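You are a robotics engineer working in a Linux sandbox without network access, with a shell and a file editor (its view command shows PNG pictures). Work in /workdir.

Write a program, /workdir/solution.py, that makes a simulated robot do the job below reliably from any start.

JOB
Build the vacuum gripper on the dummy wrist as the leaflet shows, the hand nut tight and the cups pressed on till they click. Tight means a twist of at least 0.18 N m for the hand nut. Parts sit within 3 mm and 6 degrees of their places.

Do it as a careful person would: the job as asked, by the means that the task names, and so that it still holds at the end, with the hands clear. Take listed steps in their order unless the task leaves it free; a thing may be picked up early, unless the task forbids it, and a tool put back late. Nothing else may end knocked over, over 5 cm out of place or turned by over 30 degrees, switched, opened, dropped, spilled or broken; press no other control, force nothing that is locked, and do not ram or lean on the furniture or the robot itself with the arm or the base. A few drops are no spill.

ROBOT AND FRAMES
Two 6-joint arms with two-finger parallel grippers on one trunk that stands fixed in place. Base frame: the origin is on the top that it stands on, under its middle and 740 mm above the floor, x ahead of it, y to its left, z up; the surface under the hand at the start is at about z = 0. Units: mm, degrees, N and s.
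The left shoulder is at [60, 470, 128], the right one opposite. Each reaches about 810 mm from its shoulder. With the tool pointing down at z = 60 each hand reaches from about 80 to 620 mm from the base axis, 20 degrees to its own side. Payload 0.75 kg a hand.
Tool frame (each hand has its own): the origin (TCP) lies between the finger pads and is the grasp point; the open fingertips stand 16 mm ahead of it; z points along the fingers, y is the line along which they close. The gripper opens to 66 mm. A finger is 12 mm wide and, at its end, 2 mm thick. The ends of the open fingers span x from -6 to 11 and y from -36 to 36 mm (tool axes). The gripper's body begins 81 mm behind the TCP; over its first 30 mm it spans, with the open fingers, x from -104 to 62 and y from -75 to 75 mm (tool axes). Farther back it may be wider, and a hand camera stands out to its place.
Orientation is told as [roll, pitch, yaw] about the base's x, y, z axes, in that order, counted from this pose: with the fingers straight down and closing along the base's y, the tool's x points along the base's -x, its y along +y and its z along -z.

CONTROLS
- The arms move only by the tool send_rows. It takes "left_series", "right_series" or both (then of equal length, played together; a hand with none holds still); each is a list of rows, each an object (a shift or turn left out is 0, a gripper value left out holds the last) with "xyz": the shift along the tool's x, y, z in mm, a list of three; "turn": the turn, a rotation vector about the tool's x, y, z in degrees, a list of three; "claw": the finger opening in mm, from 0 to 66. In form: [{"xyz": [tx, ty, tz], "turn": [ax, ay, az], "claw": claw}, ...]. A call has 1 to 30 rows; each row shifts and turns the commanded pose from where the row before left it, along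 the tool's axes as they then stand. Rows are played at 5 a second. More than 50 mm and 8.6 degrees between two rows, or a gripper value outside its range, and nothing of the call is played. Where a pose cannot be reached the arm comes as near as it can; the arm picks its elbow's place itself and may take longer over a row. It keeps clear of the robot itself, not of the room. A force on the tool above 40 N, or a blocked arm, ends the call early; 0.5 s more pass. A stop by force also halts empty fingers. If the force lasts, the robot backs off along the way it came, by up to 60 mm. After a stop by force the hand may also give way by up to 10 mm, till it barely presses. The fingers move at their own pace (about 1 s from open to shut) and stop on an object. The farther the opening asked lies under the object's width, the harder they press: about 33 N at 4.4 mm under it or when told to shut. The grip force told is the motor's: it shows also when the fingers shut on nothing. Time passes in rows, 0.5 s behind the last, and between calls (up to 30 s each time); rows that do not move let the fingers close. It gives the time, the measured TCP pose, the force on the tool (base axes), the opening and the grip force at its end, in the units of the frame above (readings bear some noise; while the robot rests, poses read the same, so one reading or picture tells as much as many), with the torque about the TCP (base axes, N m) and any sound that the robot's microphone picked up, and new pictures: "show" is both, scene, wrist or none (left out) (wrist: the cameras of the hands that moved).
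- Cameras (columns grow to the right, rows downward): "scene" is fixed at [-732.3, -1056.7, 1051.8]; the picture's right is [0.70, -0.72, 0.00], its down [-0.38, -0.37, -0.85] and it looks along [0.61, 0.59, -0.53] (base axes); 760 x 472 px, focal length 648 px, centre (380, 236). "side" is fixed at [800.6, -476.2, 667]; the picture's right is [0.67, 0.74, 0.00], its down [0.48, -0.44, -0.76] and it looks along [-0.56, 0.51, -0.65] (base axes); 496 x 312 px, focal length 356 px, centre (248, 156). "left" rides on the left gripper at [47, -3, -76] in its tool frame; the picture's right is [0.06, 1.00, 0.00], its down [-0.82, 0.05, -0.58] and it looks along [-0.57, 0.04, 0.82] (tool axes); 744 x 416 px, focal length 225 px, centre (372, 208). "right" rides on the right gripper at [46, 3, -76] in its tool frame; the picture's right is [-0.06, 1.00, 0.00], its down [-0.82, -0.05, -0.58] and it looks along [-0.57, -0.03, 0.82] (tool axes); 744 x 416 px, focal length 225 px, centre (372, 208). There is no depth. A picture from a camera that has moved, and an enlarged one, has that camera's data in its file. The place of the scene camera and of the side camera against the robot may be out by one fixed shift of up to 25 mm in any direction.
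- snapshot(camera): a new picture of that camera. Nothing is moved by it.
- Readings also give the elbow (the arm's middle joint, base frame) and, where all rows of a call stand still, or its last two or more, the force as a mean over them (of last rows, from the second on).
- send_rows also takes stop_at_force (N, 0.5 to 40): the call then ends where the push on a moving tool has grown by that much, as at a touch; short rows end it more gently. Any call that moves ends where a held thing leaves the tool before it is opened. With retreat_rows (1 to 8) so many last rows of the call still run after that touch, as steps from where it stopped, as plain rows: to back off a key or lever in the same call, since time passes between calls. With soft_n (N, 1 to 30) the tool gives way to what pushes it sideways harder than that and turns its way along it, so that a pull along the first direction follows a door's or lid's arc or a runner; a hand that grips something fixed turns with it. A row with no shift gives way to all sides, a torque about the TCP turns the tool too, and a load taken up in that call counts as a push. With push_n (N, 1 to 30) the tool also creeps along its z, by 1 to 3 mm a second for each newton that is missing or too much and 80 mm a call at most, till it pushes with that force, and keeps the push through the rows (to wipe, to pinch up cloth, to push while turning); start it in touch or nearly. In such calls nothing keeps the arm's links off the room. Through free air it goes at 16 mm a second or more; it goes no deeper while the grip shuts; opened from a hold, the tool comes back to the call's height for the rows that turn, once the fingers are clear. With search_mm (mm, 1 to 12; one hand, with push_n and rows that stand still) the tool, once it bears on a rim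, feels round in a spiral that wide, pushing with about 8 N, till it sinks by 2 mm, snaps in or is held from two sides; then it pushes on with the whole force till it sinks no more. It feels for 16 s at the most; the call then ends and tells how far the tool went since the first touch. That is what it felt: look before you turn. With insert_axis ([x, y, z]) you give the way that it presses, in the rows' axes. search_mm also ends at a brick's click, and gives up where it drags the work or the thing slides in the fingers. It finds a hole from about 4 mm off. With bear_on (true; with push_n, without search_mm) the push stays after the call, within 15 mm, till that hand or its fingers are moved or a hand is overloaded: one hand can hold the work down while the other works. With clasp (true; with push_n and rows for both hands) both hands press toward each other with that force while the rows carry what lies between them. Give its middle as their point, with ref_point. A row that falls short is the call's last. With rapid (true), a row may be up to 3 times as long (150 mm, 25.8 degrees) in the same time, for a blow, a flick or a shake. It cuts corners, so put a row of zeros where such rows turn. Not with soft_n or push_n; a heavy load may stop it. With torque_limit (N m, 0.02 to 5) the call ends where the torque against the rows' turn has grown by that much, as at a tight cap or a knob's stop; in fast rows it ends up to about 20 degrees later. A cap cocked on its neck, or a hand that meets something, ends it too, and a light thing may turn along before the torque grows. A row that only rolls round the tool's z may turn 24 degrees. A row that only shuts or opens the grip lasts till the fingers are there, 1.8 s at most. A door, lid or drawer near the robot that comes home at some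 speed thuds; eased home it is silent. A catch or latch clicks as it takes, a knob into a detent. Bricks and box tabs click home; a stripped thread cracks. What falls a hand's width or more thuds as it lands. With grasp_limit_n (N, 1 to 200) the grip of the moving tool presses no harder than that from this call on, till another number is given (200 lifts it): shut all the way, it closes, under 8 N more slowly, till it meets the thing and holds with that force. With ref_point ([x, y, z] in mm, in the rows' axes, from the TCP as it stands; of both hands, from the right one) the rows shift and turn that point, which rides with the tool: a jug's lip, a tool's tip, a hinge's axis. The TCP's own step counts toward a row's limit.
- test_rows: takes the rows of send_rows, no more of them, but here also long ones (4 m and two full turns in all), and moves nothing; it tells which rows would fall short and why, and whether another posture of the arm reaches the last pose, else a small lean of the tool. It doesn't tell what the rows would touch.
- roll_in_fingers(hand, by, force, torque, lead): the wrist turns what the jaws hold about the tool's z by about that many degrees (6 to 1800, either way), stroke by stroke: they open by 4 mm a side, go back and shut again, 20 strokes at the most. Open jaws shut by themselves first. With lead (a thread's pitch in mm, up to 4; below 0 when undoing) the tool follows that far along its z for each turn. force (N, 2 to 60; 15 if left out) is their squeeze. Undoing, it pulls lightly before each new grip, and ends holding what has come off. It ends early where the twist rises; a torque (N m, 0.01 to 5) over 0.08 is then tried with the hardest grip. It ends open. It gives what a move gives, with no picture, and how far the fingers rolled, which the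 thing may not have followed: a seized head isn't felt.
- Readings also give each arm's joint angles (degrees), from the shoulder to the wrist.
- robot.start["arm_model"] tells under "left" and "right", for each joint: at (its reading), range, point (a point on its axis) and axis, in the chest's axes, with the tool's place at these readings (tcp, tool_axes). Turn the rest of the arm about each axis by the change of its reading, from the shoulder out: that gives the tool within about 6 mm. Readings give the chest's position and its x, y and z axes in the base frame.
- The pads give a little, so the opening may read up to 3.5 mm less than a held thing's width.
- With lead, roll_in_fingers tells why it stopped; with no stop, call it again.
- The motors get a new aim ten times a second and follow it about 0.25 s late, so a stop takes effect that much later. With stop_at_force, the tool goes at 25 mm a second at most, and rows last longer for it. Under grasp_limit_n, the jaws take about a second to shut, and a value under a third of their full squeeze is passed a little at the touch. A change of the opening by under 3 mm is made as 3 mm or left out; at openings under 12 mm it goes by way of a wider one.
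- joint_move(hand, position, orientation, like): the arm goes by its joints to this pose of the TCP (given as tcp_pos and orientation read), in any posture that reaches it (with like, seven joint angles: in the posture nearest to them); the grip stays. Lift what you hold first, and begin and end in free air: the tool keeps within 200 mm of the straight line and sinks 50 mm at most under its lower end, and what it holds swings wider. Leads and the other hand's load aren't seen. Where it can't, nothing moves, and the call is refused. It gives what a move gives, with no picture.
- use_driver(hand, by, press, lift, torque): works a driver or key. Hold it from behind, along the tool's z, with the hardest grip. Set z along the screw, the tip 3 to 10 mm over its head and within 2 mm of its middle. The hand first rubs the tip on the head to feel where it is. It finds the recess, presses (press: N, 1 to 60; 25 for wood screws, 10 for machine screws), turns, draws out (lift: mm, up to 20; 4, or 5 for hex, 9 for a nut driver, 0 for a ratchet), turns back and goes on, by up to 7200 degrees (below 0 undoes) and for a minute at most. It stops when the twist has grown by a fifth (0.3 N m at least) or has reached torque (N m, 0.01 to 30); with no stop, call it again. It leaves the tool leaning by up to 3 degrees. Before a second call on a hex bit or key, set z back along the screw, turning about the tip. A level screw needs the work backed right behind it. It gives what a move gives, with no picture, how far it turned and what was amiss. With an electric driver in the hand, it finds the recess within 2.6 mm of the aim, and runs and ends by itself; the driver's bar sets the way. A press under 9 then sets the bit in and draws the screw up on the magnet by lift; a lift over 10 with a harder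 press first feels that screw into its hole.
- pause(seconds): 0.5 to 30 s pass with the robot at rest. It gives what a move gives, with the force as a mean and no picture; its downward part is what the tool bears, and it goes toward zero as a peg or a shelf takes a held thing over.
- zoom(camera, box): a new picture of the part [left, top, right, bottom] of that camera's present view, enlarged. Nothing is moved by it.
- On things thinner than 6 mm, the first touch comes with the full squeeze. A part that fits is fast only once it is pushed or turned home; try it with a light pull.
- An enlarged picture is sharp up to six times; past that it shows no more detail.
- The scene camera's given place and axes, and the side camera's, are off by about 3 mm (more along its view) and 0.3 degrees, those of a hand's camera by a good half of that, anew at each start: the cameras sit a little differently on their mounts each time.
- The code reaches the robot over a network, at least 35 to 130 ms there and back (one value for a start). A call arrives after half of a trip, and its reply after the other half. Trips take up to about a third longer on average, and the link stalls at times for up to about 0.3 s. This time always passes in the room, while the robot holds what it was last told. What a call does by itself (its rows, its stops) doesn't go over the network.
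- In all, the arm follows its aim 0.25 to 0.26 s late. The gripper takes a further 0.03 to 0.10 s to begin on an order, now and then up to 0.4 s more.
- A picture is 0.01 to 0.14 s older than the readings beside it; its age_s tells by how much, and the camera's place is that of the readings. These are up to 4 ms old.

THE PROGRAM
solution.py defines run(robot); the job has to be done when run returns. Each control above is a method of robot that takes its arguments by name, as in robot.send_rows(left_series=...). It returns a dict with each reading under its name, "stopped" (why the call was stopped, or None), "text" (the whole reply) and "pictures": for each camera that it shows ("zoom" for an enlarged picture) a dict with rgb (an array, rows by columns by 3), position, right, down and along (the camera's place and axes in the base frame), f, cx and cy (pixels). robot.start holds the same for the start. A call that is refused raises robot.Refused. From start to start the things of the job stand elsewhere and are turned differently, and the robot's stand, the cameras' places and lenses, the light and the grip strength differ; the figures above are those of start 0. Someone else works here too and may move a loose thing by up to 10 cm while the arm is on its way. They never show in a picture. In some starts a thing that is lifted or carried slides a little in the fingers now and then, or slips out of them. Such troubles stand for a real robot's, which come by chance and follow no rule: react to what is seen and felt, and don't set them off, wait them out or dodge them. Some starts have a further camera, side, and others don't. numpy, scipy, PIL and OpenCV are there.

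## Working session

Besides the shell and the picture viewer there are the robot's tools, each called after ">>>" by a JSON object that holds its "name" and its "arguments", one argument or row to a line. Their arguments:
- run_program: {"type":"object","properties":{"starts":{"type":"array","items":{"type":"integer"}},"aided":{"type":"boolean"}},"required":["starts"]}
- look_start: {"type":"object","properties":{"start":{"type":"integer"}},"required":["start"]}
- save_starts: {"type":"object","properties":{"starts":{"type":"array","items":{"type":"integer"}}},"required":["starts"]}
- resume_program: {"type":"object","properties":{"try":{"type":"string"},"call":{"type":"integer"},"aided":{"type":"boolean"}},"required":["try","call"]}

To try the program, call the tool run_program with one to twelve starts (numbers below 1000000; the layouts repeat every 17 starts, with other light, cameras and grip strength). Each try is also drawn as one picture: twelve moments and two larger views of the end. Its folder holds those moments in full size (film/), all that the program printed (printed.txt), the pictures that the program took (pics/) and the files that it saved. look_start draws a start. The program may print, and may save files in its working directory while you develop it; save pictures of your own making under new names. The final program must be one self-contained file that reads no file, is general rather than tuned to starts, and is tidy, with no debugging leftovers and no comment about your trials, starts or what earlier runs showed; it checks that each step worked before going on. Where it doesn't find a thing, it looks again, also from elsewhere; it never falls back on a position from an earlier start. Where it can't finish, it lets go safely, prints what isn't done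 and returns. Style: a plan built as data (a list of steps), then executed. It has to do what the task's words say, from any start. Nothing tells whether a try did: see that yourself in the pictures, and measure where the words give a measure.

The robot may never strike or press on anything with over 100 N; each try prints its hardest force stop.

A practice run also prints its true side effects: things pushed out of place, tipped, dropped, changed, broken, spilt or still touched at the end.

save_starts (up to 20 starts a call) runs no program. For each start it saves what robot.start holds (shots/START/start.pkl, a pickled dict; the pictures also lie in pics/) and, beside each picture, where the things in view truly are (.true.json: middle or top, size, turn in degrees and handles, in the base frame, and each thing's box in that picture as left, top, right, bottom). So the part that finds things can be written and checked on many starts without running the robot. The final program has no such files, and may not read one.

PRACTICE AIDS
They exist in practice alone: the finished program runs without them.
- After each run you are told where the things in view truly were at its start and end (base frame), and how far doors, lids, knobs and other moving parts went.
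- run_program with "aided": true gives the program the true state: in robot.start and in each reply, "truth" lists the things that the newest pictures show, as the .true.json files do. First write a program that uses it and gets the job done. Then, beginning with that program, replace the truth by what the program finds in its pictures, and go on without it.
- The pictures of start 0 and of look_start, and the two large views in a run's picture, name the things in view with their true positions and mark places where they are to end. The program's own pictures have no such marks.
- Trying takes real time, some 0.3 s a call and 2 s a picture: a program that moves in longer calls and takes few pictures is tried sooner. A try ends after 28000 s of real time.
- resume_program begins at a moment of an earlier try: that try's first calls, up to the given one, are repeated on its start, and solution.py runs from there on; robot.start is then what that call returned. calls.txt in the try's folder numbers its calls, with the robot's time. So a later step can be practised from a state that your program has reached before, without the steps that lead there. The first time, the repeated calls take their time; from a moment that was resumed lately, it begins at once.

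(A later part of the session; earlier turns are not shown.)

>>> {"name": "run_program", "arguments": {
  "starts": [200,201,203,204,205,207,208,209]
}}

```text
start 200: the program ran to its end; ended at 741 s after 460 calls; force stops 0; side effects: none; picture: runs/027_start200/film.png
truly, at the start (base frame, mm): wrist adapter middle [193.0, 11.0, 8.0], turned 166.0 degrees; vacuum manifold middle [463.0, 232.0, 11.0], turned 14.0 degrees; cup stem middle [245.0, -151.0, 26.0], turned -168.0 degrees; cup stem middle [374.0, -182.0, 26.0], turned 166.0 degrees; cup stem middle [319.0, -181.0, 26.0], turned -111.0 degrees; cup stem middle [168.0, -81.0, 26.0], turned 173.0 degrees; clamp strip middle [219.0, 194.0, 18.0], turned -117.0 degrees; hand nut middle [502.0, 320.0, 9.0], turned 128.0 degrees; suction cup middle [523.0, -356.0, 12.0], turned -111.0 degrees; suction cup middle [193.0, -262.0, 12.0], turned 26.0 degrees; suction cup middle [289.0, -395.0, 12.0], turned 52.0 degrees; suction cup middle [155.0, -207.0, 12.0], turned 57.0 degrees; stem holder middle [355.0, -305.0, 9.0], turned -90.0 degrees; strip rest middle [219.0, 194.0, 7.0], turned -117.0 degrees; leaflet middle [609.0, -89.0, 133.0], turned -75.0 degrees
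truly, at the end (base frame, mm): wrist adapter middle [305.0, -70.0, 50.0], turned -90.0 degrees; vacuum manifold middle [305.0, -70.0, 69.0], turned -89.0 degrees; cup stem middle [306.0, -157.0, 93.0], turned 72.0 degrees; cup stem middle [306.0, -117.0, 93.0], turned -178.0 degrees; cup stem middle [305.0, -22.0, 93.0], turned -103.0 degrees; cup stem middle [304.0, 17.0, 93.0], turned -166.0 degrees; clamp strip middle [304.0, -70.0, 88.0], turned 91.0 degrees; hand nut middle [305.0, -70.0, 101.0], turned -139.0 degrees; suction cup middle [306.0, -157.0, 122.0], turned -21.0 degrees; suction cup middle [305.0, -22.0, 122.0], turned 55.0 degrees; suction cup middle [304.0, 17.0, 122.0], turned 96.0 degrees; suction cup middle [306.0, -117.0, 122.0], turned 42.0 degrees; stem holder middle [355.0, -305.0, 9.0], turned -90.0 degrees; strip rest middle [219.0, 194.0, 7.0], turned -117.0 degrees
[460] The vacuum gripper is built.

start 201: the program ran to its end; ended at 1151 s after 657 calls; force stops 3, the hardest at 55 N; side effects: none; picture: runs/027_start201/film.png
truly, at the start (base frame, mm): wrist adapter middle [287.0, -211.0, 8.0], turned -141.0 degrees; vacuum manifold middle [285.0, 127.0, 11.0], turned 111.0 degrees; cup stem middle [339.0, -47.0, 26.0], turned 110.0 degrees; cup stem middle [335.0, -326.0, 26.0], turned 32.0 degrees; cup stem middle [130.0, -363.0, 26.0], turned -156.0 degrees; cup stem middle [182.0, -278.0, 26.0], turned -89.0 degrees; clamp strip middle [136.0, 206.0, 18.0], turned -100.0 degrees; hand nut middle [13.0, -207.0, 9.0], turned -162.0 degrees; suction cup middle [187.0, 11.0, 12.0], turned -108.0 degrees; suction cup middle [285.0, -56.0, 12.0], turned -73.0 degrees; suction cup middle [91.0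, -190.0, 12.0], turned -104.0 degrees; suction cup middle [83.0, -131.0, 12.0], turned -118.0 degrees; stem holder middle [255.0, -355.0, 9.0], turned -90.0 degrees; leaflet middle [518.0, -188.0, 133.0], turned -103.0 degrees
truly, at the end (base frame, mm): wrist adapter middle [205.0, -120.0, 50.0], turned -90.0 degrees; vacuum manifold middle [205.0, -120.0, 69.0], turned 90.0 degrees; cup stem middle [205.0, -73.0, 93.0], turned 135.0 degrees; cup stem middle [205.0, -207.0, 93.0], turned 45.0 degrees; cup stem middle [205.0, -33.0, 93.0], turned -135.0 degrees; cup stem middle [205.0, -167.0, 93.0], turned -76.0 degrees; clamp strip middle [205.0, -121.0, 88.0], turned 90.0 degrees; hand nut middle [205.0, -120.0, 101.0], turned -10.0 degrees; suction cup middle [205.0, -33.0, 122.0], turned -124.0 degrees; suction cup middle [205.0, -167.0, 122.0], turned -43.0 degrees; suction cup middle [205.0, -207.0, 122.0], turned -20.0 degrees; suction cup middle [205.0, -73.0, 122.0], turned -102.0 degrees; stem holder middle [255.0, -355.0, 9.0], turned -90.0 degrees; strip rest middle [136.0, 206.0, 7.0], turned -99.0 degrees; leaflet middle [518.0, -188.0, 133.0], turned -103.0 degrees
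[106] fit the adapter: the move was stopped: stopped in row 9 (right hand): the held thing left the tool; the commanded pose is now the measured one
[269] fit the clamp strip: the clamp strip was not gripped
[545] fit the cup at -47 mm: the cup does not sit right
[549] fit the cup at -47 mm: the cup is no longer where it was
[553] fit the cup at -47 mm: the cup is no longer where it was
[561] fit the cup at -47 mm: the cup was not gripped
[657] The vacuum gripper is built.

start 203: the program ran to its end; ended at 655 s after 408 calls; force stops 0; side effects: none; picture: runs/027_start203/film.png
truly, at the start (base frame, mm): wrist adapter middle [37.0, 228.0, 8.0], turned 142.0 degrees; vacuum manifold middle [296.0, 213.0, 11.0], turned -175.0 degrees; cup stem middle [370.0, -247.0, 26.0], turned -175.0 degrees; cup stem middle [109.0, -210.0, 26.0], turned 32.0 degrees; cup stem middle [410.0, 113.0, 26.0], turned -102.0 degrees; cup stem middle [205.0, -133.0, 26.0], turned -133.0 degrees; clamp strip middle [259.0, 402.0, 18.0], turned -87.0 degrees; hand nut middle [80.0, 60.0, 9.0], turned 46.0 degrees; suction cup middle [338.0, 69.0, 12.0], turned -171.0 degrees; suction cup middle [157.0, 122.0, 12.0], turned 150.0 degrees; suction cup middle [208.0, -226.0, 12.0], turned 175.0 degrees; suction cup middle [58.0, -257.0, 12.0], turned -50.0 degrees; strip rest middle [259.0, 402.0, 7.0], turned -87.0 degrees; stem holder middle [305.0, -205.0, 9.0], turned -90.0 degrees
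truly, at the end (base frame, mm): wrist adapter middle [255.0, 30.0, 50.0], turned 90.0 degrees; vacuum manifold middle [255.0, 30.0, 69.0], turned 90.0 degrees; cup stem middle [256.0, -17.0, 93.0], turned -164.0 degrees; cup stem middle [256.0, 76.0, 93.0], turned 75.0 degrees; cup stem middle [255.0, 116.0, 93.0], turned -104.0 degrees; cup stem middle [256.0, -57.0, 93.0], turned -117.0 degrees; clamp strip middle [256.0, 29.0, 88.0], turned -89.0 degrees; hand nut middle [255.0, 30.0, 101.0], turned 63.0 degrees; suction cup middle [256.0, 76.0, 122.0], turned 130.0 degrees; suction cup middle [255.0, 116.0, 122.0], turned -119.0 degrees; suction cup middle [256.0, -57.0, 122.0], turned -154.0 degrees; suction cup middle [256.0, -17.0, 122.0], turned -80.0 degrees; strip rest middle [259.0, 402.0, 7.0], turned -87.0 degrees; stem holder middle [305.0, -205.0, 9.0], turned -90.0 degrees
[408] The vacuum gripper is built.

start 204: the program ran to its end; ended at 954 s after 550 calls; force stops 0; side effects: none; picture: runs/027_start204/film.png
truly, at the start (base frame, mm): wrist adapter middle [412.0, 288.0, 8.0], turned 140.0 degrees; vacuum manifold middle [181.0, 36.0, 11.0], turned -58.0 degrees; cup stem middle [300.0, 116.0, 26.0], turned 91.0 degrees; cup stem middle [419.0, -260.0, 26.0], turned 11.0 degrees; cup stem middle [460.0, 18.0, 26.0], turned 150.0 degrees; cup stem middle [419.0, -360.0, 26.0], turned 84.0 degrees; clamp strip middle [328.0, 343.0, 18.0], turned -94.0 degrees; hand nut middle [201.0, 388.0, 9.0], turned -151.0 degrees; suction cup middle [430.0, 71.0, 12.0], turned 102.0 degrees; suction cup middle [140.0, -189.0, 12.0], turned -1.0 degrees; suction cup middle [362.0, -39.0, 12.0], turned -64.0 degrees;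 suction cup middle [433.0, -138.0, 12.0], turned -120.0 degrees; strip rest middle [328.0, 343.0, 7.0], turned -94.0 degrees; stem holder middle [355.0, -205.0, 9.0], turned -90.0 degrees; leaflet middle [600.0, 106.0, 133.0], turned -92.0 degrees
truly, at the end (base frame, mm): wrist adapter middle [305.0, 30.0, 50.0], turned 90.0 degrees; vacuum manifold middle [305.0, 30.0, 69.0], turned -89.0 degrees; cup stem middle [304.0, 117.0, 93.0], turned 90.0 degrees; cup stem middle [304.0, 77.0, 93.0], turned 74.0 degrees; cup stem middle [307.0, -56.0, 93.0], turned 105.0 degrees; cup stem middle [306.0, -16.0, 93.0], turned 136.0 degrees; clamp strip middle [305.0, 30.0, 88.0], turned -89.0 degrees; hand nut middle [305.0, 30.0, 101.0], turned 136.0 degrees; suction cup middle [304.0, 117.0, 122.0], turned 86.0 degrees; suction cup middle [304.0, 77.0, 122.0], turned 102.0 degrees; suction cup middle [307.0, -56.0, 122.0], turned 53.0 degrees; suction cup middle [306.0, -16.0, 122.0], turned -105.0 degrees; strip rest middle [328.0, 343.0, 7.0], turned -94.0 degrees; stem holder middle [355.0, -205.0, 9.0], turned -90.0 degrees
[486] fit the cup at -87 mm: the cup is not at its place
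[550] The vacuum gripper is built.

start 205: the program ran to its end; ended at 1052 s after 790 calls; force stops 0; side effects: none; picture: runs/027_start205/film.png
truly, at the start (base frame, mm): wrist adapter middle [164.0, 85.0, 8.0], turned 65.0 degrees; vacuum manifold middle [430.0, 340.0, 11.0], turned -25.0 degrees; cup stem middle [159.0, -8.0, 26.0], turned 66.0 degrees; cup stem middle [219.0, -317.0, 26.0], turned -50.0 degrees; cup stem middle [416.0, -288.0, 26.0], turned 116.0 degrees; cup stem middle [260.0, -348.0, 26.0], turned -58.0 degrees; clamp strip middle [260.0, 257.0, 18.0], turned -93.0 degrees; hand nut middle [319.0, -119.0, 9.0], turned 153.0 degrees; suction cup middle [253.0, -172.0, 12.0], turned 145.0 degrees; suction cup middle [446.0, 59.0, 12.0], turned 28.0 degrees; suction cup middle [395.0, -61.0, 12.0], turned 108.0 degrees; suction cup middle [414.0, -117.0, 12.0], turned 171.0 degrees; strip rest middle [260.0, 257.0, 7.0], turned -93.0 degrees; stem holder middle [355.0, -255.0, 9.0], turned -90.0 degrees; leaflet middle [619.0, -11.0, 133.0], turned -86.0 degrees
truly, at the end (base frame, mm): wrist adapter middle [305.0, -20.0, 50.0], turned 90.0 degrees; vacuum manifold middle [305.0, -20.0, 69.0], turned -90.0 degrees; cup stem middle [306.0, 66.0, 94.0], turned 74.0 degrees; cup stem middle [305.0, -67.0, 94.0], turned -37.0 degrees; cup stem middle [306.0, -108.0, 94.0], turned 145.0 degrees; cup stem middle [306.0, 26.0, 94.0], turned -27.0 degrees; clamp strip middle [306.0, -21.0, 88.0], turned -90.0 degrees; hand nut middle [305.0, -20.0, 105.0], turned 153.0 degrees; suction cup middle [253.0, -172.0, 12.0], turned 145.0 degrees; suction cup middle [446.0, 59.0, 12.0], turned 28.0 degrees; suction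 cup middle [395.0, -61.0, 12.0], turned 108.0 degrees; suction cup middle [414.0, -117.0, 12.0], turned 171.0 degrees; strip rest middle [260.0, 257.0, 7.0], turned -93.0 degrees; stem holder middle [355.0, -255.0, 9.0], turned -90.0 degrees
[340] fit the hand nut: the hand nut does not sit right
[352] fit the hand nut: the hand nut was not gripped
[469] fit the hand nut: no hand nut was found within reach
[575] fit the hand nut: no hand nut was found within reach
[681] fit the hand nut: no hand nut was found within reach
[787] fit the hand nut: no hand nut was found within reach
[790] Not done: fit the hand nut; fit the cup at +87 mm; fit the cup at +47 mm; fit the cup at -47 mm; fit the cup at -87 mm

start 207: the program ran to its end; ended at 1162 s after 987 calls; force stops 2, the hardest at 48 N; side effects: none; picture: runs/027_start207/film.png
truly, at the start (base frame, mm): wrist adapter middle [387.0, 24.0, 8.0], turned 160.0 degrees; vacuum manifold middle [141.0, 168.0, 11.0], turned 80.0 degrees; cup stem middle [297.0, -460.0, 26.0], turned -101.0 degrees; cup stem middle [191.0, -202.0, 26.0], turned 11.0 degrees; cup stem middle [420.0, -171.0, 26.0], turned 93.0 degrees; cup stem middle [349.0, -169.0, 26.0], turned -92.0 degrees; clamp strip middle [302.0, 194.0, 18.0], turned -88.0 degrees; hand nut middle [251.0, 36.0, 9.0], turned 105.0 degrees; suction cup middle [229.0, -123.0, 12.0], turned -41.0 degrees; suction cup middle [218.0, -365.0, 12.0], turned 155.0 degrees; suction cup middle [456.0, -321.0, 12.0], turned -141.0 degrees; suction cup middle [333.0, -538.0, 12.0], turned -116.0 degrees; stem holder middle [355.0, -305.0, 9.0], turned -90.0 degrees; strip rest middle [302.0, 194.0, 7.0], turned -88.0 degrees; leaflet middle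 [597.0, 15.0, 133.0], turned -95.0 degrees
truly, at the end (base frame, mm): wrist adapter middle [305.0, -70.0, 50.0], turned 91.0 degrees; vacuum manifold middle [305.0, -70.0, 69.0], turned 91.0 degrees; cup stem middle [303.0, 17.0, 93.0], turned -41.0 degrees; cup stem middle [304.0, -23.0, 93.0], turned 15.0 degrees; cup stem middle [306.0, -117.0, 93.0], turned 107.0 degrees; cup stem middle [307.0, -156.0, 93.0], turned -13.0 degrees; clamp strip middle [306.0, -70.0, 88.0], turned -88.0 degrees; hand nut middle [305.0, -70.0, 101.0], turned 33.0 degrees; suction cup middle [229.0, -123.0, 12.0], turned -41.0 degrees; suction cup middle [218.0, -365.0, 12.0], turned 155.0 degrees; suction cup middle [456.0, -321.0, 12.0], turned -141.0 degrees; suction cup middle [333.0, -538.0, 12.0], turned -116.0 degrees; stem holder middle [355.0, -305.0, 9.0], turned -90.0 degrees; strip rest middle [301.0, 194.0, 7.0], turned -88.0 degrees
[222] fit the clamp strip: the clamp strip is no longer where it was
[421] fit the hand nut: the move was stopped: stopped in row 13 (right hand): the force on the tool passed its limit at 40 N (the readings are from after the stop); the commanded pose is now the measured one
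[544] fit the hand nut: no hand nut was found within reach
[655] fit the hand nut: no hand nut was found within reach
[764] fit the hand nut: no hand nut was found within reach
[874] fit the hand nut: no hand nut was found within reach
[984] fit the hand nut: no hand nut was found within reach
[987] Not done: fit the hand nut; fit the cup at +87 mm; fit the cup at +47 mm; fit the cup at -47 mm; fit the cup at -87 mm

start 208: the program ran to its end; ended at 782 s after 465 calls; force stops 0; side effects: none; picture: runs/027_start208/film.png
truly, at the start (base frame, mm): wrist adapter middle [109.0, 48.0, 8.0], turned 179.0 degrees; vacuum manifold middle [383.0, 265.0, 11.0], turned 95.0 degrees; cup stem middle [224.0, -199.0, 26.0], turned 7.0 degrees; cup stem middle [459.0, -268.0, 26.0], turned 17.0 degrees; cup stem middle [439.0, -318.0, 26.0], turned 139.0 degrees; cup stem middle [411.0, -101.0, 26.0], turned -28.0 degrees; clamp strip middle [271.0, 303.0, 18.0], turned -85.0 degrees; hand nut middle [414.0, 36.0, 9.0], turned -141.0 degrees; suction cup middle [104.0, -305.0, 12.0], turned -174.0 degrees; suction cup middle [103.0, -236.0, 12.0], turned -108.0 degrees; suction cup middle [286.0, -431.0, 12.0], turned 2.0 degrees; suction cup middle [228.0, -430.0, 12.0], turned 158.0 degrees; leaflet middle [605.0, -41.0, 133.0], turned -88.0 degrees; stem holder middle [355.0, -305.0, 9.0], turned -90.0 degrees; strip rest middle [271.0, 303.0, 7.0], turned -85.0 degrees
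truly, at the end (base frame, mm): wrist adapter middle [305.0, -70.0, 50.0], turned -89.0 degrees; vacuum manifold middle [305.0, -70.0, 69.0], turned -89.0 degrees; cup stem middle [304.0, -23.0, 94.0], turned 15.0 degrees; cup stem middle [306.0, -156.0, 94.0], turned 16.0 degrees; cup stem middle [306.0, -116.0, 94.0], turned -164.0 degrees; cup stem middle [304.0, 17.0, 94.0], turned -14.0 degrees; clamp strip middle [305.0, -70.0, 88.0], turned 91.0 degrees; hand nut middle [305.0, -70.0, 105.0], turned -75.0 degrees; suction cup middle [306.0, -116.0, 122.0], turned 175.0 degrees; suction cup middle [306.0, -156.0, 122.0], turned -94.0 degrees; suction cup middle [304.0, -23.0, 122.0], turned 75.0 degrees; suction cup middle [304.0, 17.0, 122.0], turned -152.0 degrees; strip rest middle [271.0, 303.0, 7.0], turned -86.0 degrees; stem holder middle [355.0, -305.0, 9.0], turned -90.0 degrees
[133] fit the stem at +87 mm: the stem was not gripped
[465] The vacuum gripper is built.

start 209: the program ran to its end; ended at 926 s after 634 calls; force stops 0; side effects: none; picture: runs/027_start209/film.png
truly, at the start (base frame, mm): wrist adapter middle [281.0, 91.0, 8.0], turned -130.0 degrees; vacuum manifold middle [415.0, 215.0, 11.0], turned -173.0 degrees; cup stem middle [364.0, -239.0, 26.0], turned 131.0 degrees; cup stem middle [373.0, -173.0, 26.0], turned -24.0 degrees; cup stem middle [217.0, -397.0, 26.0], turned -146.0 degrees; cup stem middle [242.0, -236.0, 26.0], turned -59.0 degrees; clamp strip middle [215.0, 268.0, 18.0], turned -78.0 degrees; hand nut middle [278.0, -177.0, 9.0], turned 131.0 degrees; suction cup middle [378.0, 1.0, 12.0], turned -52.0 degrees; suction cup middle [396.0, -374.0, 12.0], turned -140.0 degrees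; suction cup middle [85.0, -214.0, 12.0], turned 32.0 degrees; suction cup middle [384.0, -113.0, 12.0], turned 74.0 degrees; stem holder middle [305.0, -305.0, 9.0], turned -90.0 degrees; leaflet middle [564.0, -157.0, 133.0], turned -86.0 degrees; strip rest middle [215.0, 268.0, 7.0], turned -78.0 degrees
truly, at the end (base frame, mm): wrist adapter middle [281.0, 91.0, 8.0], turned -130.0 degrees; vacuum manifold middle [415.0, 215.0, 11.0], turned -173.0 degrees; cup stem middle [364.0, -239.0, 26.0], turned 131.0 degrees; cup stem middle [373.0, -173.0, 26.0], turned -24.0 degrees; cup stem middle [217.0, -397.0, 26.0], turned -146.0 degrees; cup stem middle [242.0, -236.0, 26.0], turned -59.0 degrees; clamp strip middle [215.0, 268.0, 18.0], turned -78.0 degrees; hand nut middle [131.0, -121.0, 9.0], turned 147.0 degrees; suction cup middle [370.0, 0.0, 12.0], turned 64.0 degrees; suction cup middle [396.0, -374.0, 12.0], turned -140.0 degrees; suction cup middle [85.0, -214.0, 12.0], turned 32.0 degrees; suction cup middle [384.0, -113.0, 12.0], turned 74.0 degrees; stem holder middle [305.0, -305.0, 9.0], turned -90.0 degrees; strip rest middle [215.0, 268.0, 7.0], turned -78.0 degrees; leaflet middle [564.0, -157.0, 133.0], turned -86.0 degrees
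[185] fit the adapter: no adapter was found within reach
[272] fit the adapter: no adapter was found within reach
[352] fit the adapter: a pose is out of reach
[450] fit the adapter: no adapter was found within reach
[542] fit the adapter: no adapter was found within reach
[631] fit the adapter: no adapter was found within reach
[634] Not done: fit the adapter; fit the manifold; fit the stem at +87 mm; fit the stem at +47 mm; fit the stem at -47 mm; fit the stem at -87 mm; fit the clamp strip; fit the hand nut; fit the cup at +87 mm; fit the cup at +47 mm; fit the cup at -47 mm; fit the cup at -87 mm
```

```bash
cd /workdir && dev/sm 027; W=150 dev/lg 027_start208 'STATE hand_nut' 48;  W=150 dev/lg 027_start205 'STATE hand_nut' 48
```

```text
027_start200: takes 14 snaps 4 searches 2 tw 0.32 0.31  other:  lowfits 0
027_start201: takes 21 snaps 4 searches 9 tw 0.36 0.36  other:  lowfits 0
027_start203: takes 14 snaps 4 searches 2 tw 0.33 0.33  other:  lowfits 0
027_start204: takes 19 snaps 4 searches 2 tw 0.30 0.30  other:  1 heard: thud  lowfits 0
027_start205: takes 10 snaps 0 searches 4 tw 0.36 0.49  other:  lowfits 0
027_start207: takes 10 snaps 0 searches 1 tw -0.01 -0.01  other:  lowfits 0
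027_start208: takes 14 snaps 4 searches 5 tw 0.38 0.44  other:  lowfits 0
027_start209: takes 31 snaps 0 searches 0 tw  other:  lowfits 0
[262] STATE hand_nut
[262] TAKE hand nut left slant 10 10 cost 1.9 room 13.2 (411.0 38.2 -2.7 | 0.1 tilt 0.8) q [ -48. 43. 65. -8. 67. -120.] [ -52. 55. 41. -6. 76. -141.]
[265] fit hand nut score 0.91 n 145 (414.6 39.8 2.2 | -0.1 tilt 0.9) moved [ 3.6 1.7 4.8 0.1 -0. -0.2]
[268] settled in 0 off [-1.05 0.37 -1.03 0.05 0.26 -0.16] F [-1.7 1.6 1.2] gap 42.6
[270] gap 26.9
[273] fit hand nut score 0.89 n 125 (420.5 -21.8 40.3 | 90.3 tilt 0.5) moved [ 0.8 1.2 -0.5 0. -0.8 -0.1]
[275] settled in 0 off [ 0.88 -0.01 2.58 0.01 0.01 0.15] F [ 1.6 -1.5 1.2] gap 26.9
[280] fit hand nut score 0.91 n 143 (421.2 -21.2 -0.2 | 0.1 tilt 0.5) moved [ 0.5 -0.7 -0.2 0.4 -0.3 0. ]
[280] TAKE hand nut right slant 0 0 cost 3.6 room 15.5 (421.2 -21.6 0.1 | 0.1 tilt 0.0) q [ 51. 54. 43. 0. 83. -84.] [ 58. 24. 78. 0. 78. -32.]
[286] fit hand nut score 0.89 n 147 (422.5 -19.8 2.1 | -0.1 tilt 0.6) moved [ 1.3 1.9 2. 0.6 0.1 -0.3]
[289] settled in 0 off [ 0.53 -0.82 1.31 -0.09 -0.21 0.09] F [1. 0.5 1.9] gap 41.6
[291] gap 26.2
[294] fit hand nut score 0.85 n 99 (307.5 -68.1 120.5 | 91.0 tilt 0.4) moved [-0.9 0.5 3.2 0.2 -0.2 0.2]
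[295] fit build score 0.88 n 131 (307.1 -68.6 -0.3 | 90.2 tilt 0.1) moved [-0.3 -0.3 -0.3 -0.1 -0. -0.7]
[301] settled in 3 off [ 0.1 -1.35 8.09 -0.29 -0.06 0.11] F [-1.4 -2.3 -0.3] gap 26.2
[302] {'push_n': 4} t 518.6 
[303] pressed [-0.4 0.4 -2.9] at (306.8 -69.3 97.4 | 91.0 tilt 0.2) F [ 0. 0.3 12.2] gap 26.2 rest [-0.1 0.1 0. ] [ 1.1 2. -0.7]
[305] roll q6 154 False tw 0.02 (307.8 -69.1 96.6 | -95.0 tilt 1.0) gap 26.2
[309] roll q6 -154 False tw 0.01 (307.8 -70.9 98.6 | -146.3 tilt 0.8) gap 38.1
[312] {'torque_limit': 0.12} t 536.4 
[312] roll q6 154 False tw 0.04 (307.6 -67.1 92.4 | -94.9 tilt 0.6) gap 26.2
[314] roll q6 -155 False tw 0.01 (307.5 -69.9 91.3 | -146.0 tilt 0.9) gap 38.1
[316] {'torque_limit': 0.12} t 546.0 the torque grew by the amount asked [cmd=meas]
[317] roll q6 -34 True tw -0.01 (307.0 -69.1 90.8 | 93.0 tilt 0.1) gap 25.6
[318] roll q6 -31 False tw 0.04 (306.9 -69.1 90.8 | 90.8 tilt 0.2) gap 25.6
[319] roll q6 -28 False tw 0.04 (306.9 -69.1 90.8 | 87.6 tilt 0.2) gap 25.6
[320] roll q6 -25 False tw 0.12 (307.0 -69.1 90.8 | 84.8 tilt 0.2) gap 25.6
[321] roll q6 -23 False tw 0.23 (307.1 -69.1 90.8 | 82.8 tilt 0.2) gap 25.6
[322] roll q6 -21 False tw 0.38 (307.2 -69.0 90.8 | 80.9 tilt 0.2) gap 25.6
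[323] roll q6 -18 False tw 0.44 (307.4 -68.8 90.8 | 77.9 tilt 0.3) gap 26.2
[327] fit hand nut score 0.88 n 148 (307.5 -68.3 95.8 | 90.7 tilt 0.5) moved [ 0.1 -0.8 3.8 -0.3 -0.3 -0.1]
[327] STATE cup+87
[327] TAKE cup right slant 0 0 cost 1.5 room 28.0 (230.3 -431.7 -2.4 | -0.0 tilt 0.4) q [ 13. -18. 152. -0. 46. -2.] [63. 44. 40. 0. 96. 2.]
[330] fit cup score 0.87 n 103 (232.2 -427.9 -2.4 | 0.7 tilt 0.4) moved [1.8 3.8 0.1 0.2 0.1 0.7]
[333] settled in 0 off [-0.11 0.08 0.51 -0.05 0.07 -0.48] F [0.5 0.2 2.6] gap 44.8
[335] gap 17.3
[337] fit cup score 0.75 n 66 (307.5 23.6 145.0 | 60.6 tilt 11.5) moved [ 3.1 0.9 1.1 0.1 -10.5 -0.5]
[337] fit cup score 0.82 n 67 (306.7 20.7 145.1 | 58.4 tilt 1.2) moved [ 0.2 0.2 1.3 -0.5 -0.1 -2.7]
[337] fit cup score 0.68 n 61 (306.7 21.3 144.6 | 59.9 tilt 1.6) moved [ 0.7 0.5 0.8 -0.2 -0.5 -1.2]
[338] fit build score 0.89 n 524 (309.8 -66.7 2.2 | 89.7 tilt 0.4) moved [ 1.2 -2.4 2.2 -0.4 -0.1 -1.2]
[342] settled in 1 off [ 0.7 0.09 4.85 0.31 0.28 -0.23] F [ 5.4 7.7 16.3] gap 25.6
[343] {'push_n': 4} t 584.0 
[344] pressed [-2. -1.6 0.5] at (305.9 18.0 115.0 | 58.0 tilt 1.1) F [-2.4 -5.3 7. ] gap 25.6 rest [-0.3 -0.6 0.6] [3.7 7.4 3.8]
[345] {'push_n': 9, 'search_mm': 3} t 595.1 went: [-1.1, -0.6, -7.8] / it sank and bears again, or is held from two sides [cmd=meas]
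[346] pressed [-0.4 0.3 -8.7] at (305.2 17.7 106.9 | 58.5 tilt 1.2) F [-2.3 -3.8 3.8] gap 25.3 rest [-0.6 -1.3 2. ] [4.7 9.6 4.6]
[347] {'push_n': 16} t 598.5 
[348] pressed [ 0.2 3.7 -3.9] at (304.8 20.0 105.0 | 58.5 tilt 3.5) F [ 1.5 6.8 16.4] gap 25.0 rest [-0.3 -0.6 0.6] [2.3 4.5 3.4]
[349] {'push_n': 22} t 601.8 
[254] STATE hand_nut
[254] TAKE hand nut right slant 0 0 cost 2.9 room 24.9 (200.1 -98.2 0.2 | -0.2 tilt 0.0) q [ 69. 19. 107. 0. 55. -155.] [ 61. 34. 61. 0. 84. -29.]
[259] fit hand nut score 0.88 n 148 (199.3 -99.5 1.3 | -0.1 tilt 0.4) moved [-0.8 -1.3 1.1 -0.4 0.2 0.1]
[262] settled in 0 off [ 0.6 -0.51 -0.03 0.17 -0.06 -0.19] F [0.3 0.2 1.3] gap 41.6
[264] gap 26.2
[267] fit hand nut score 0.86 n 98 (308.7 -17.9 116.5 | 90.7 tilt 0.7) moved [ 0.4 0.8 1.8 -0.5 -0.1 0.3]
[268] fit build score 0.88 n 195 (310.1 -19.0 -0.1 | 90.2 tilt 0.6) moved [-1.2 0.2 -0.1 0.5 0.3 -0.2]
[271] settled in 0 off [ 0.79 0.13 14.84 0.28 -0.48 -0.29] F [0.1 0.7 1.6] gap 26.2
[272] {'push_n': 4} t 464.9 
[273] pressed [-0.1 -0.4 -8.8] at (311.1 -18.0 98.4 | 90.5 tilt 0.7) F [ 0.2 0.1 14. ] gap 26.2 rest [-0.1 -0.2 1. ] [0.5 1.9 0.5]
[275] roll q6 154 False tw 0.02 (311.1 -18.5 98.4 | -94.5 tilt 0.3) gap 26.2
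[281] fit hand nut score 0.87 n 97 (310.8 -19.5 115.2 | 90.9 tilt 0.2) moved [ 0.1 -0. 0. 0. -0. 0.8]
[282] fit build score 0.89 n 213 (308.8 -17.5 -0.6 | 90.2 tilt 0.9) moved [ 0.2 1.5 -0.6 0.9 -0.1 -0.2]
[285] settled in 0 off [-0.23 0.66 11.57 0.15 -0.02 -0.05] F [0.3 0.5 2.1] gap 26.2
[286] {'push_n': 4, 'search_mm': 2} t 503.8 went: [-0.3, 0.2, -0.2]
[287] pressed [-1.7 0.6 -5.2] at (308.6 -16.3 98.2 | 90.4 tilt 0.4) F [-2.8 -4.4 1.4] gap 26.2 rest [0.2 0.3 0.4] [-2.3 -4.1 -2.8]
[289] roll q6 155 False tw 0.03 (309.0 -17.0 97.2 | -94.1 tilt 0.5) gap 26.2
[293] roll q6 -154 False tw 0.02 (308.4 -17.3 99.0 | -144.9 tilt 0.9) gap 38.2
[296] {'torque_limit': 0.12} t 520.6 stopped in row 17 (right hand): the torque grew by the amount asked [cmd=meas]
[297] roll q6 69 True tw 0.03 (308.8 -16.8 88.9 | -8.4 tilt 0.8) gap 25.1
[298] roll q6 71 False tw 0.04 (308.8 -16.8 88.9 | -10.9 tilt 0.8) gap 24.9
[299] roll q6 75 False tw 0.09 (308.8 -16.8 88.9 | -14.0 tilt 0.8) gap 24.9
[300] roll q6 77 False tw 0.06 (308.8 -16.7 88.9 | -16.9 tilt 0.8) gap 24.9
[301] roll q6 80 False tw 0.07 (308.8 -16.7 88.9 | -19.8 tilt 0.8) gap 24.9
[302] roll q6 83 False tw 0.06 (308.8 -16.7 89.0 | -22.9 tilt 0.9) gap 24.9
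[303] roll q6 86 False tw 0.09 (308.7 -16.7 88.9 | -25.8 tilt 1.0) gap 24.9
[304] roll q6 89 False tw 0.11 (308.8 -16.8 88.9 | -28.6 tilt 1.0) gap 24.9
[305] roll q6 92 False tw 0.10 (308.7 -16.7 88.9 | -31.7 tilt 1.0) gap 24.9
[306] roll q6 95 False tw 0.09 (308.6 -16.6 89.0 | -34.9 tilt 1.0) gap 24.9
[307] roll q6 98 False tw 0.10 (308.6 -16.6 88.9 | -37.8 tilt 1.1) gap 24.9
[308] roll q6 101 False tw 0.10 (308.7 -16.6 88.9 | -40.6 tilt 1.1) gap 24.9
[309] roll q6 104 False tw 0.10 (308.7 -16.5 89.0 | -43.6 tilt 1.1) gap 24.9
[310] roll q6 107 False tw 0.04 (308.7 -16.6 89.0 | -46.6 tilt 1.1) gap 24.9
[311] roll q6 110 False tw 0.10 (308.4 -16.5 89.1 | -49.9 tilt 1.2) gap 24.9
[312] roll q6 113 False tw 0.12 (308.4 -16.5 89.0 | -52.8 tilt 1.3) gap 24.9
[313] roll q6 116 False tw 0.06 (308.4 -16.4 89.1 | -55.7 tilt 1.3) gap 24.9
[314] roll q6 119 False tw 0.07 (308.3 -16.4 89.0 | -58.9 tilt 1.4) gap 24.9
[315] roll q6 122 False tw 0.11 (308.3 -16.3 89.0 | -62.0 tilt 1.4) gap 24.9
[316] roll q6 125 False tw 0.09 (308.4 -16.3 89.0 | -64.5 tilt 1.4) gap 24.9
[317] roll q6 128 False tw 0.08 (308.3 -16.2 89.1 | -67.9 tilt 1.4) gap 24.9
[318] roll q6 131 False tw 0.08 (308.4 -16.2 89.0 | -70.8 tilt 1.4) gap 24.9
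[319] roll q6 134 False tw 0.10 (308.4 -16.2 89.1 | -73.9 tilt 1.3) gap 24.9
[320] roll q6 137 False tw 0.07 (308.5 -16.1 89.0 | -76.6 tilt 1.3) gap 24.9
[321] roll q6 141 False tw 0.07 (308.5 -16.1 89.1 | -80.1 tilt 1.3) gap 24.9
[323] roll q6 -155 False tw 0.03 (308.4 -16.1 89.4 | -144.9 tilt 1.3) gap 37.8
[326] {'torque_limit': 0.12} t 552.6 the torque grew by the amount asked [cmd=meas]
[327] roll q6 -40 True tw 0.04 (308.3 -14.3 88.8 | 100.2 tilt 0.7) gap 25.3
[328] roll q6 -37 False tw 0.13 (308.4 -14.3 88.9 | 97.8 tilt 0.7) gap 25.3
```

```bash
cd /workdir && W=150 dev/lg 027_start207 'STATE hand_nut' 400 | grep -v 'roll q6.*False tw 0.0\|fit hand nut score 0.[0-5]' | head -70; W=190 dev/lg 027_start209 'TAKE' 400 | grep 'TAKE\|PRINT\|STATE' | head -14
```

```text
[243] STATE hand_nut
[243] TAKE hand nut left slant 20 20 cost 3.0 room 13.1 (249.5 32.9 0.3 | 0.1 tilt 0.7) q [-75. 29. 92. 24. 57. -88.] [ -78. 29. 91. 21. 67. -117.]
[247] fit hand nut score 0.90 n 151 (254.0 35.8 0.2 | 0.8 tilt 1.0) moved [ 4.5 3. -0.1 0. -0.5 0.8]
[250] settled in 0 off [ 0.42 0.66 -0.28 -0.06 -0.11 0.15] F [-0.9 0.1 4.8] gap 42.7
[252] gap 26.2
[254] fit hand nut score 0.87 n 100 (220.8 61.7 30.6 | 30.0 tilt 0.5) moved [ 1.1 0.6 -0.3 0.3 -0.5 0.3]
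[256] settled in 0 off [-1.03 -0.63 3.27 -0.09 0.09 0.07] F [ 0.3 -0.4 1.5] gap 26.2
[261] fit hand nut score 0.91 n 151 (218.0 59.7 -0.2 | 0.2 tilt 0.3) moved [-0.9 0.1 -0.2 0.1 -0.3 0.1]
[261] TAKE hand nut right slant 0 0 cost 3.1 room 18.6 (217.8 59.5 -0.1 | 0.2 tilt 0.0) q [ 73. 47. 56. 0. 77. -122.] [ 58. 24. 79. 0. 77. -31.]
[266] fit hand nut score 0.89 n 148 (218.0 57.9 0.5 | 0.5 tilt 0.5) moved [ 0.1 -1.6 0.6 -0.5 0. 0.3]
[269] settled in 0 off [ 0.21 -1.05 -1.06 -0.21 0.18 -0.12] F [-0.1 -2. 0.9] gap 42.6
[271] gap 26.9
[274] fit hand nut score 0.88 n 106 (303.1 -72.4 115.3 | 90.3 tilt 0.2) moved [-0.9 1.1 -0.2 0.1 -0. 1.2]
[275] fit build score 0.88 n 170 (305.6 -73.1 0.5 | 89.9 tilt 0.5) moved [-0.9 -1.4 0.5 -0.5 0.2 0.4]
[278] settled in 0 off [-0.29 -0.04 10.64 -0.08 0.06 -0.04] F [1.2 0.3 1.6] gap 26.9
[279] {'push_n': 4} t 459.2 
[280] pressed [ 1.3 -0.4 -5.3] at (305.1 -72.8 97.5 | 90.4 tilt 0.1) F [ 1.7 0.7 11.2] gap 26.4 rest [0. 0.1 0. ] [2. 2.2 4.3]
[289] {'torque_limit': 0.12} t 477.6 
[293] {'torque_limit': 0.12} t 488.0 
[297] {'torque_limit': 0.12} t 499.2 
[301] {'torque_limit': 0.12} t 509.6 
[306] {'torque_limit': 0.12} t 516.9 the torque grew by the amount asked [cmd=meas]
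[307] roll q6 -144 True tw -0.00 (305.5 -70.6 90.5 | -155.5 tilt 1.4) gap 26.6
[315] roll q6 -120 False tw 0.11 (305.6 -70.7 90.5 | -178.5 tilt 1.4) gap 26.6
[316] roll q6 -117 False tw 0.13 (305.5 -70.8 90.5 | 178.6 tilt 1.4) gap 26.6
[317] roll q6 -115 False tw 0.15 (305.6 -70.7 90.5 | 175.7 tilt 1.5) gap 26.6
[318] roll q6 -112 False tw 0.18 (305.6 -70.7 90.5 | 173.0 tilt 1.5) gap 26.6
[319] roll q6 -109 False tw 0.11 (305.6 -70.8 90.5 | 169.8 tilt 1.4) gap 26.6
[320] roll q6 -106 False tw 0.18 (305.6 -70.8 90.6 | 167.0 tilt 1.5) gap 26.6
[321] roll q6 -103 False tw 0.13 (305.6 -70.9 90.6 | 164.1 tilt 1.4) gap 26.6
[322] roll q6 -100 False tw 0.19 (305.5 -70.9 90.7 | 161.1 tilt 1.4) gap 26.6
[323] roll q6 -97 False tw 0.15 (305.6 -71.0 90.7 | 157.9 tilt 1.5) gap 26.6
[324] roll q6 -94 False tw 0.17 (305.7 -70.9 90.7 | 155.1 tilt 1.5) gap 26.6
[325] roll q6 -91 False tw 0.22 (305.6 -71.0 90.7 | 152.2 tilt 1.4) gap 26.6
[326] roll q6 -88 False tw 0.20 (305.6 -71.0 90.7 | 149.1 tilt 1.5) gap 26.6
[327] roll q6 -85 False tw 0.13 (305.6 -71.1 90.7 | 146.0 tilt 1.5) gap 26.6
[328] roll q6 -82 False tw 0.20 (305.6 -71.1 90.7 | 143.3 tilt 1.4) gap 26.6
[329] roll q6 -79 False tw 0.18 (305.6 -71.0 90.7 | 139.7 tilt 1.4) gap 26.6
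[330] roll q6 -76 False tw 0.14 (305.6 -71.1 90.7 | 136.9 tilt 1.5) gap 26.6
[331] roll q6 -73 False tw 0.15 (305.6 -71.1 90.7 | 133.8 tilt 1.5) gap 26.6
[333] roll q6 -155 False tw -0.01 (306.4 -70.2 90.9 | -144.4 tilt 1.5) gap 38.6
[353] roll q6 -98 False tw -0.01 (306.1 -70.8 90.7 | 159.4 tilt 1.5) gap 26.1
[360] roll q6 -155 False tw -0.01 (305.3 -69.6 90.8 | -144.3 tilt 1.5) gap 38.1
[362] {'torque_limit': 0.12} t 563.1 the torque grew by the amount asked [cmd=meas]
[363] roll q6 -82 True tw -0.01 (305.6 -71.0 90.8 | 142.8 tilt 1.4) gap 26.7
[368] roll q6 -68 False tw 0.11 (306.1 -71.1 90.7 | 128.8 tilt 1.4) gap 26.7
[389] roll q6 -149 False tw -0.83 (274.7 -68.1 89.8 | -147.5 tilt 1.9) gap 39.2
[391] {} t 588.7 stops so far: 1, the hardest at 48 N / the force on the tool passed its limit at 48 N (the readings are from after the stop) [cmd=mea
[392] {'torque_limit': 0.12} t 590.6 stops so far: 1, the hardest at 48 N / the torque grew by the amount asked [cmd=meas]
[393] roll q6 -68 True tw 0.01 (266.3 -69.9 89.7 | 131.2 tilt 5.8) gap 28.5
[394] {} t 592.2 stops so far: 1, the hardest at 48 N
[395] {} t 592.9 stops so far: 1, the hardest at 48 N
[396] {} t 593.7 stops so far: 1, the hardest at 48 N
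[397] {} t 594.4 stops so far: 1, the hardest at 48 N
[398] {} t 595.2 stops so far: 1, the hardest at 48 N
[399] {} t 595.9 stops so far: 1, the hardest at 48 N
[400] {} t 596.7 stops so far: 1, the hardest at 48 N
[401] {} t 597.4 stops so far: 1, the hardest at 48 N
[402] {} t 598.2 stops so far: 1, the hardest at 48 N
[403] {} t 598.9 stops so far: 1, the hardest at 48 N
[404] {} t 599.7 stops so far: 1, the hardest at 48 N
[405] {} t 600.4 stops so far: 1, the hardest at 48 N
[406] {} t 601.1 stops so far: 1, the hardest at 48 N
[407] {} t 601.9 stops so far: 1, the hardest at 48 N
[408] {} t 602.6 stops so far: 1, the hardest at 48 N
[409] {} t 603.4 stops so far: 1, the hardest at 48 N
[410] {} t 604.2 stops so far: 1, the hardest at 48 N
[410] roll q6 -17 False tw -0.03 (264.7 -68.6 90.4 | 81.0 tilt 5.8) gap 28.3
[411] {} t 605.1 stops so far: 1, the hardest at 48 N
[411] roll q6 -14 False tw -0.01 (265.0 -67.3 90.6 | 77.8 tilt 5.5) gap 28.3
[75] TAKE hand nut right slant 1 0 cost 0.1 room 16.4 (284.6 -175.9 2.8 | -0.0 tilt 0.9) q [ 53. 14. 114. -1. 52. -156.] [ 77. 13. 116. 0. 51. -148.]
[94] STATE adapter
[94] TAKE cup left slant 0 0 cost 0.2 room 22.9 (386.0 0.6 -0.7 | 0.1 tilt 0.2) q [-55. 53. 44. 0. 83. 5.] [-56. 52. 45. 0. 82. 4.]
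[113] TAKE cup right slant 0 0 cost 0.0 room 29.2 (378.9 -0.5 0.0 | -0.1 tilt 0.0) q [56. 52. 46. 0. 82. -4.] [56. 52. 45. 0. 82. -4.]
[131] TAKE cup left slant 0 0 cost 0.1 room 25.3 (380.9 1.2 0.0 | -0.5 tilt 0.0) q [-56. 52. 46. 0. 82. 5.] [-56. 52. 45. 0. 82. 5.]
[150] TAKE cup right slant 0 0 cost 0.0 room 27.8 (379.7 -1.2 -0.0 | -0.5 tilt 0.0) q [56. 52. 46. 0. 82. -4.] [56. 52. 45. 0. 82. -4.]
[168] TAKE cup right slant 0 0 cost 0.0 room 27.4 (380.7 -0.6 0.0 | -0.3 tilt 0.0) q [56. 52. 45. 0. 82. -4.] [56. 52. 45. 0. 82. -4.]
[185] PRINT fit the adapter: no adapter was found within reach
[186] TAKE cup right slant 0 0 cost 0.0 room 29.3 (379.2 0.7 0.1 | -0.3 tilt 0.0) q [56. 52. 45. 0. 82. -4.] [56. 52. 45. 0. 82. -4.]
[203] TAKE cup right slant 0 0 cost 0.0 room 28.5 (379.6 1.3 -0.1 | -0.2 tilt 0.0) q [56. 53. 45. 0. 83. -4.] [56. 52. 45. 0. 82. -4.]
[220] TAKE cup right slant 0 0 cost 0.0 room 28.7 (379.9 0.1 0.3 | -0.1 tilt 0.0) q [56. 52. 45. 0. 82. -4.] [56. 52. 45. 0. 82. -4.]
[237] TAKE cup right slant 0 0 cost 0.1 room 28.7 (379.8 0.6 0.1 | -0.0 tilt 0.0) q [56. 52. 45. 0. 82. -4.] [56. 52. 45. 0. 82. -4.]
[255] TAKE cup right slant 0 0 cost 0.0 room 28.7 (379.9 0.6 0.2 | -0.4 tilt 0.0) q [56. 52. 45. 0. 82. -4.] [56. 52. 45. 0. 82. -4.]
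[272] PRINT fit the adapter: no adapter was found within reach
```

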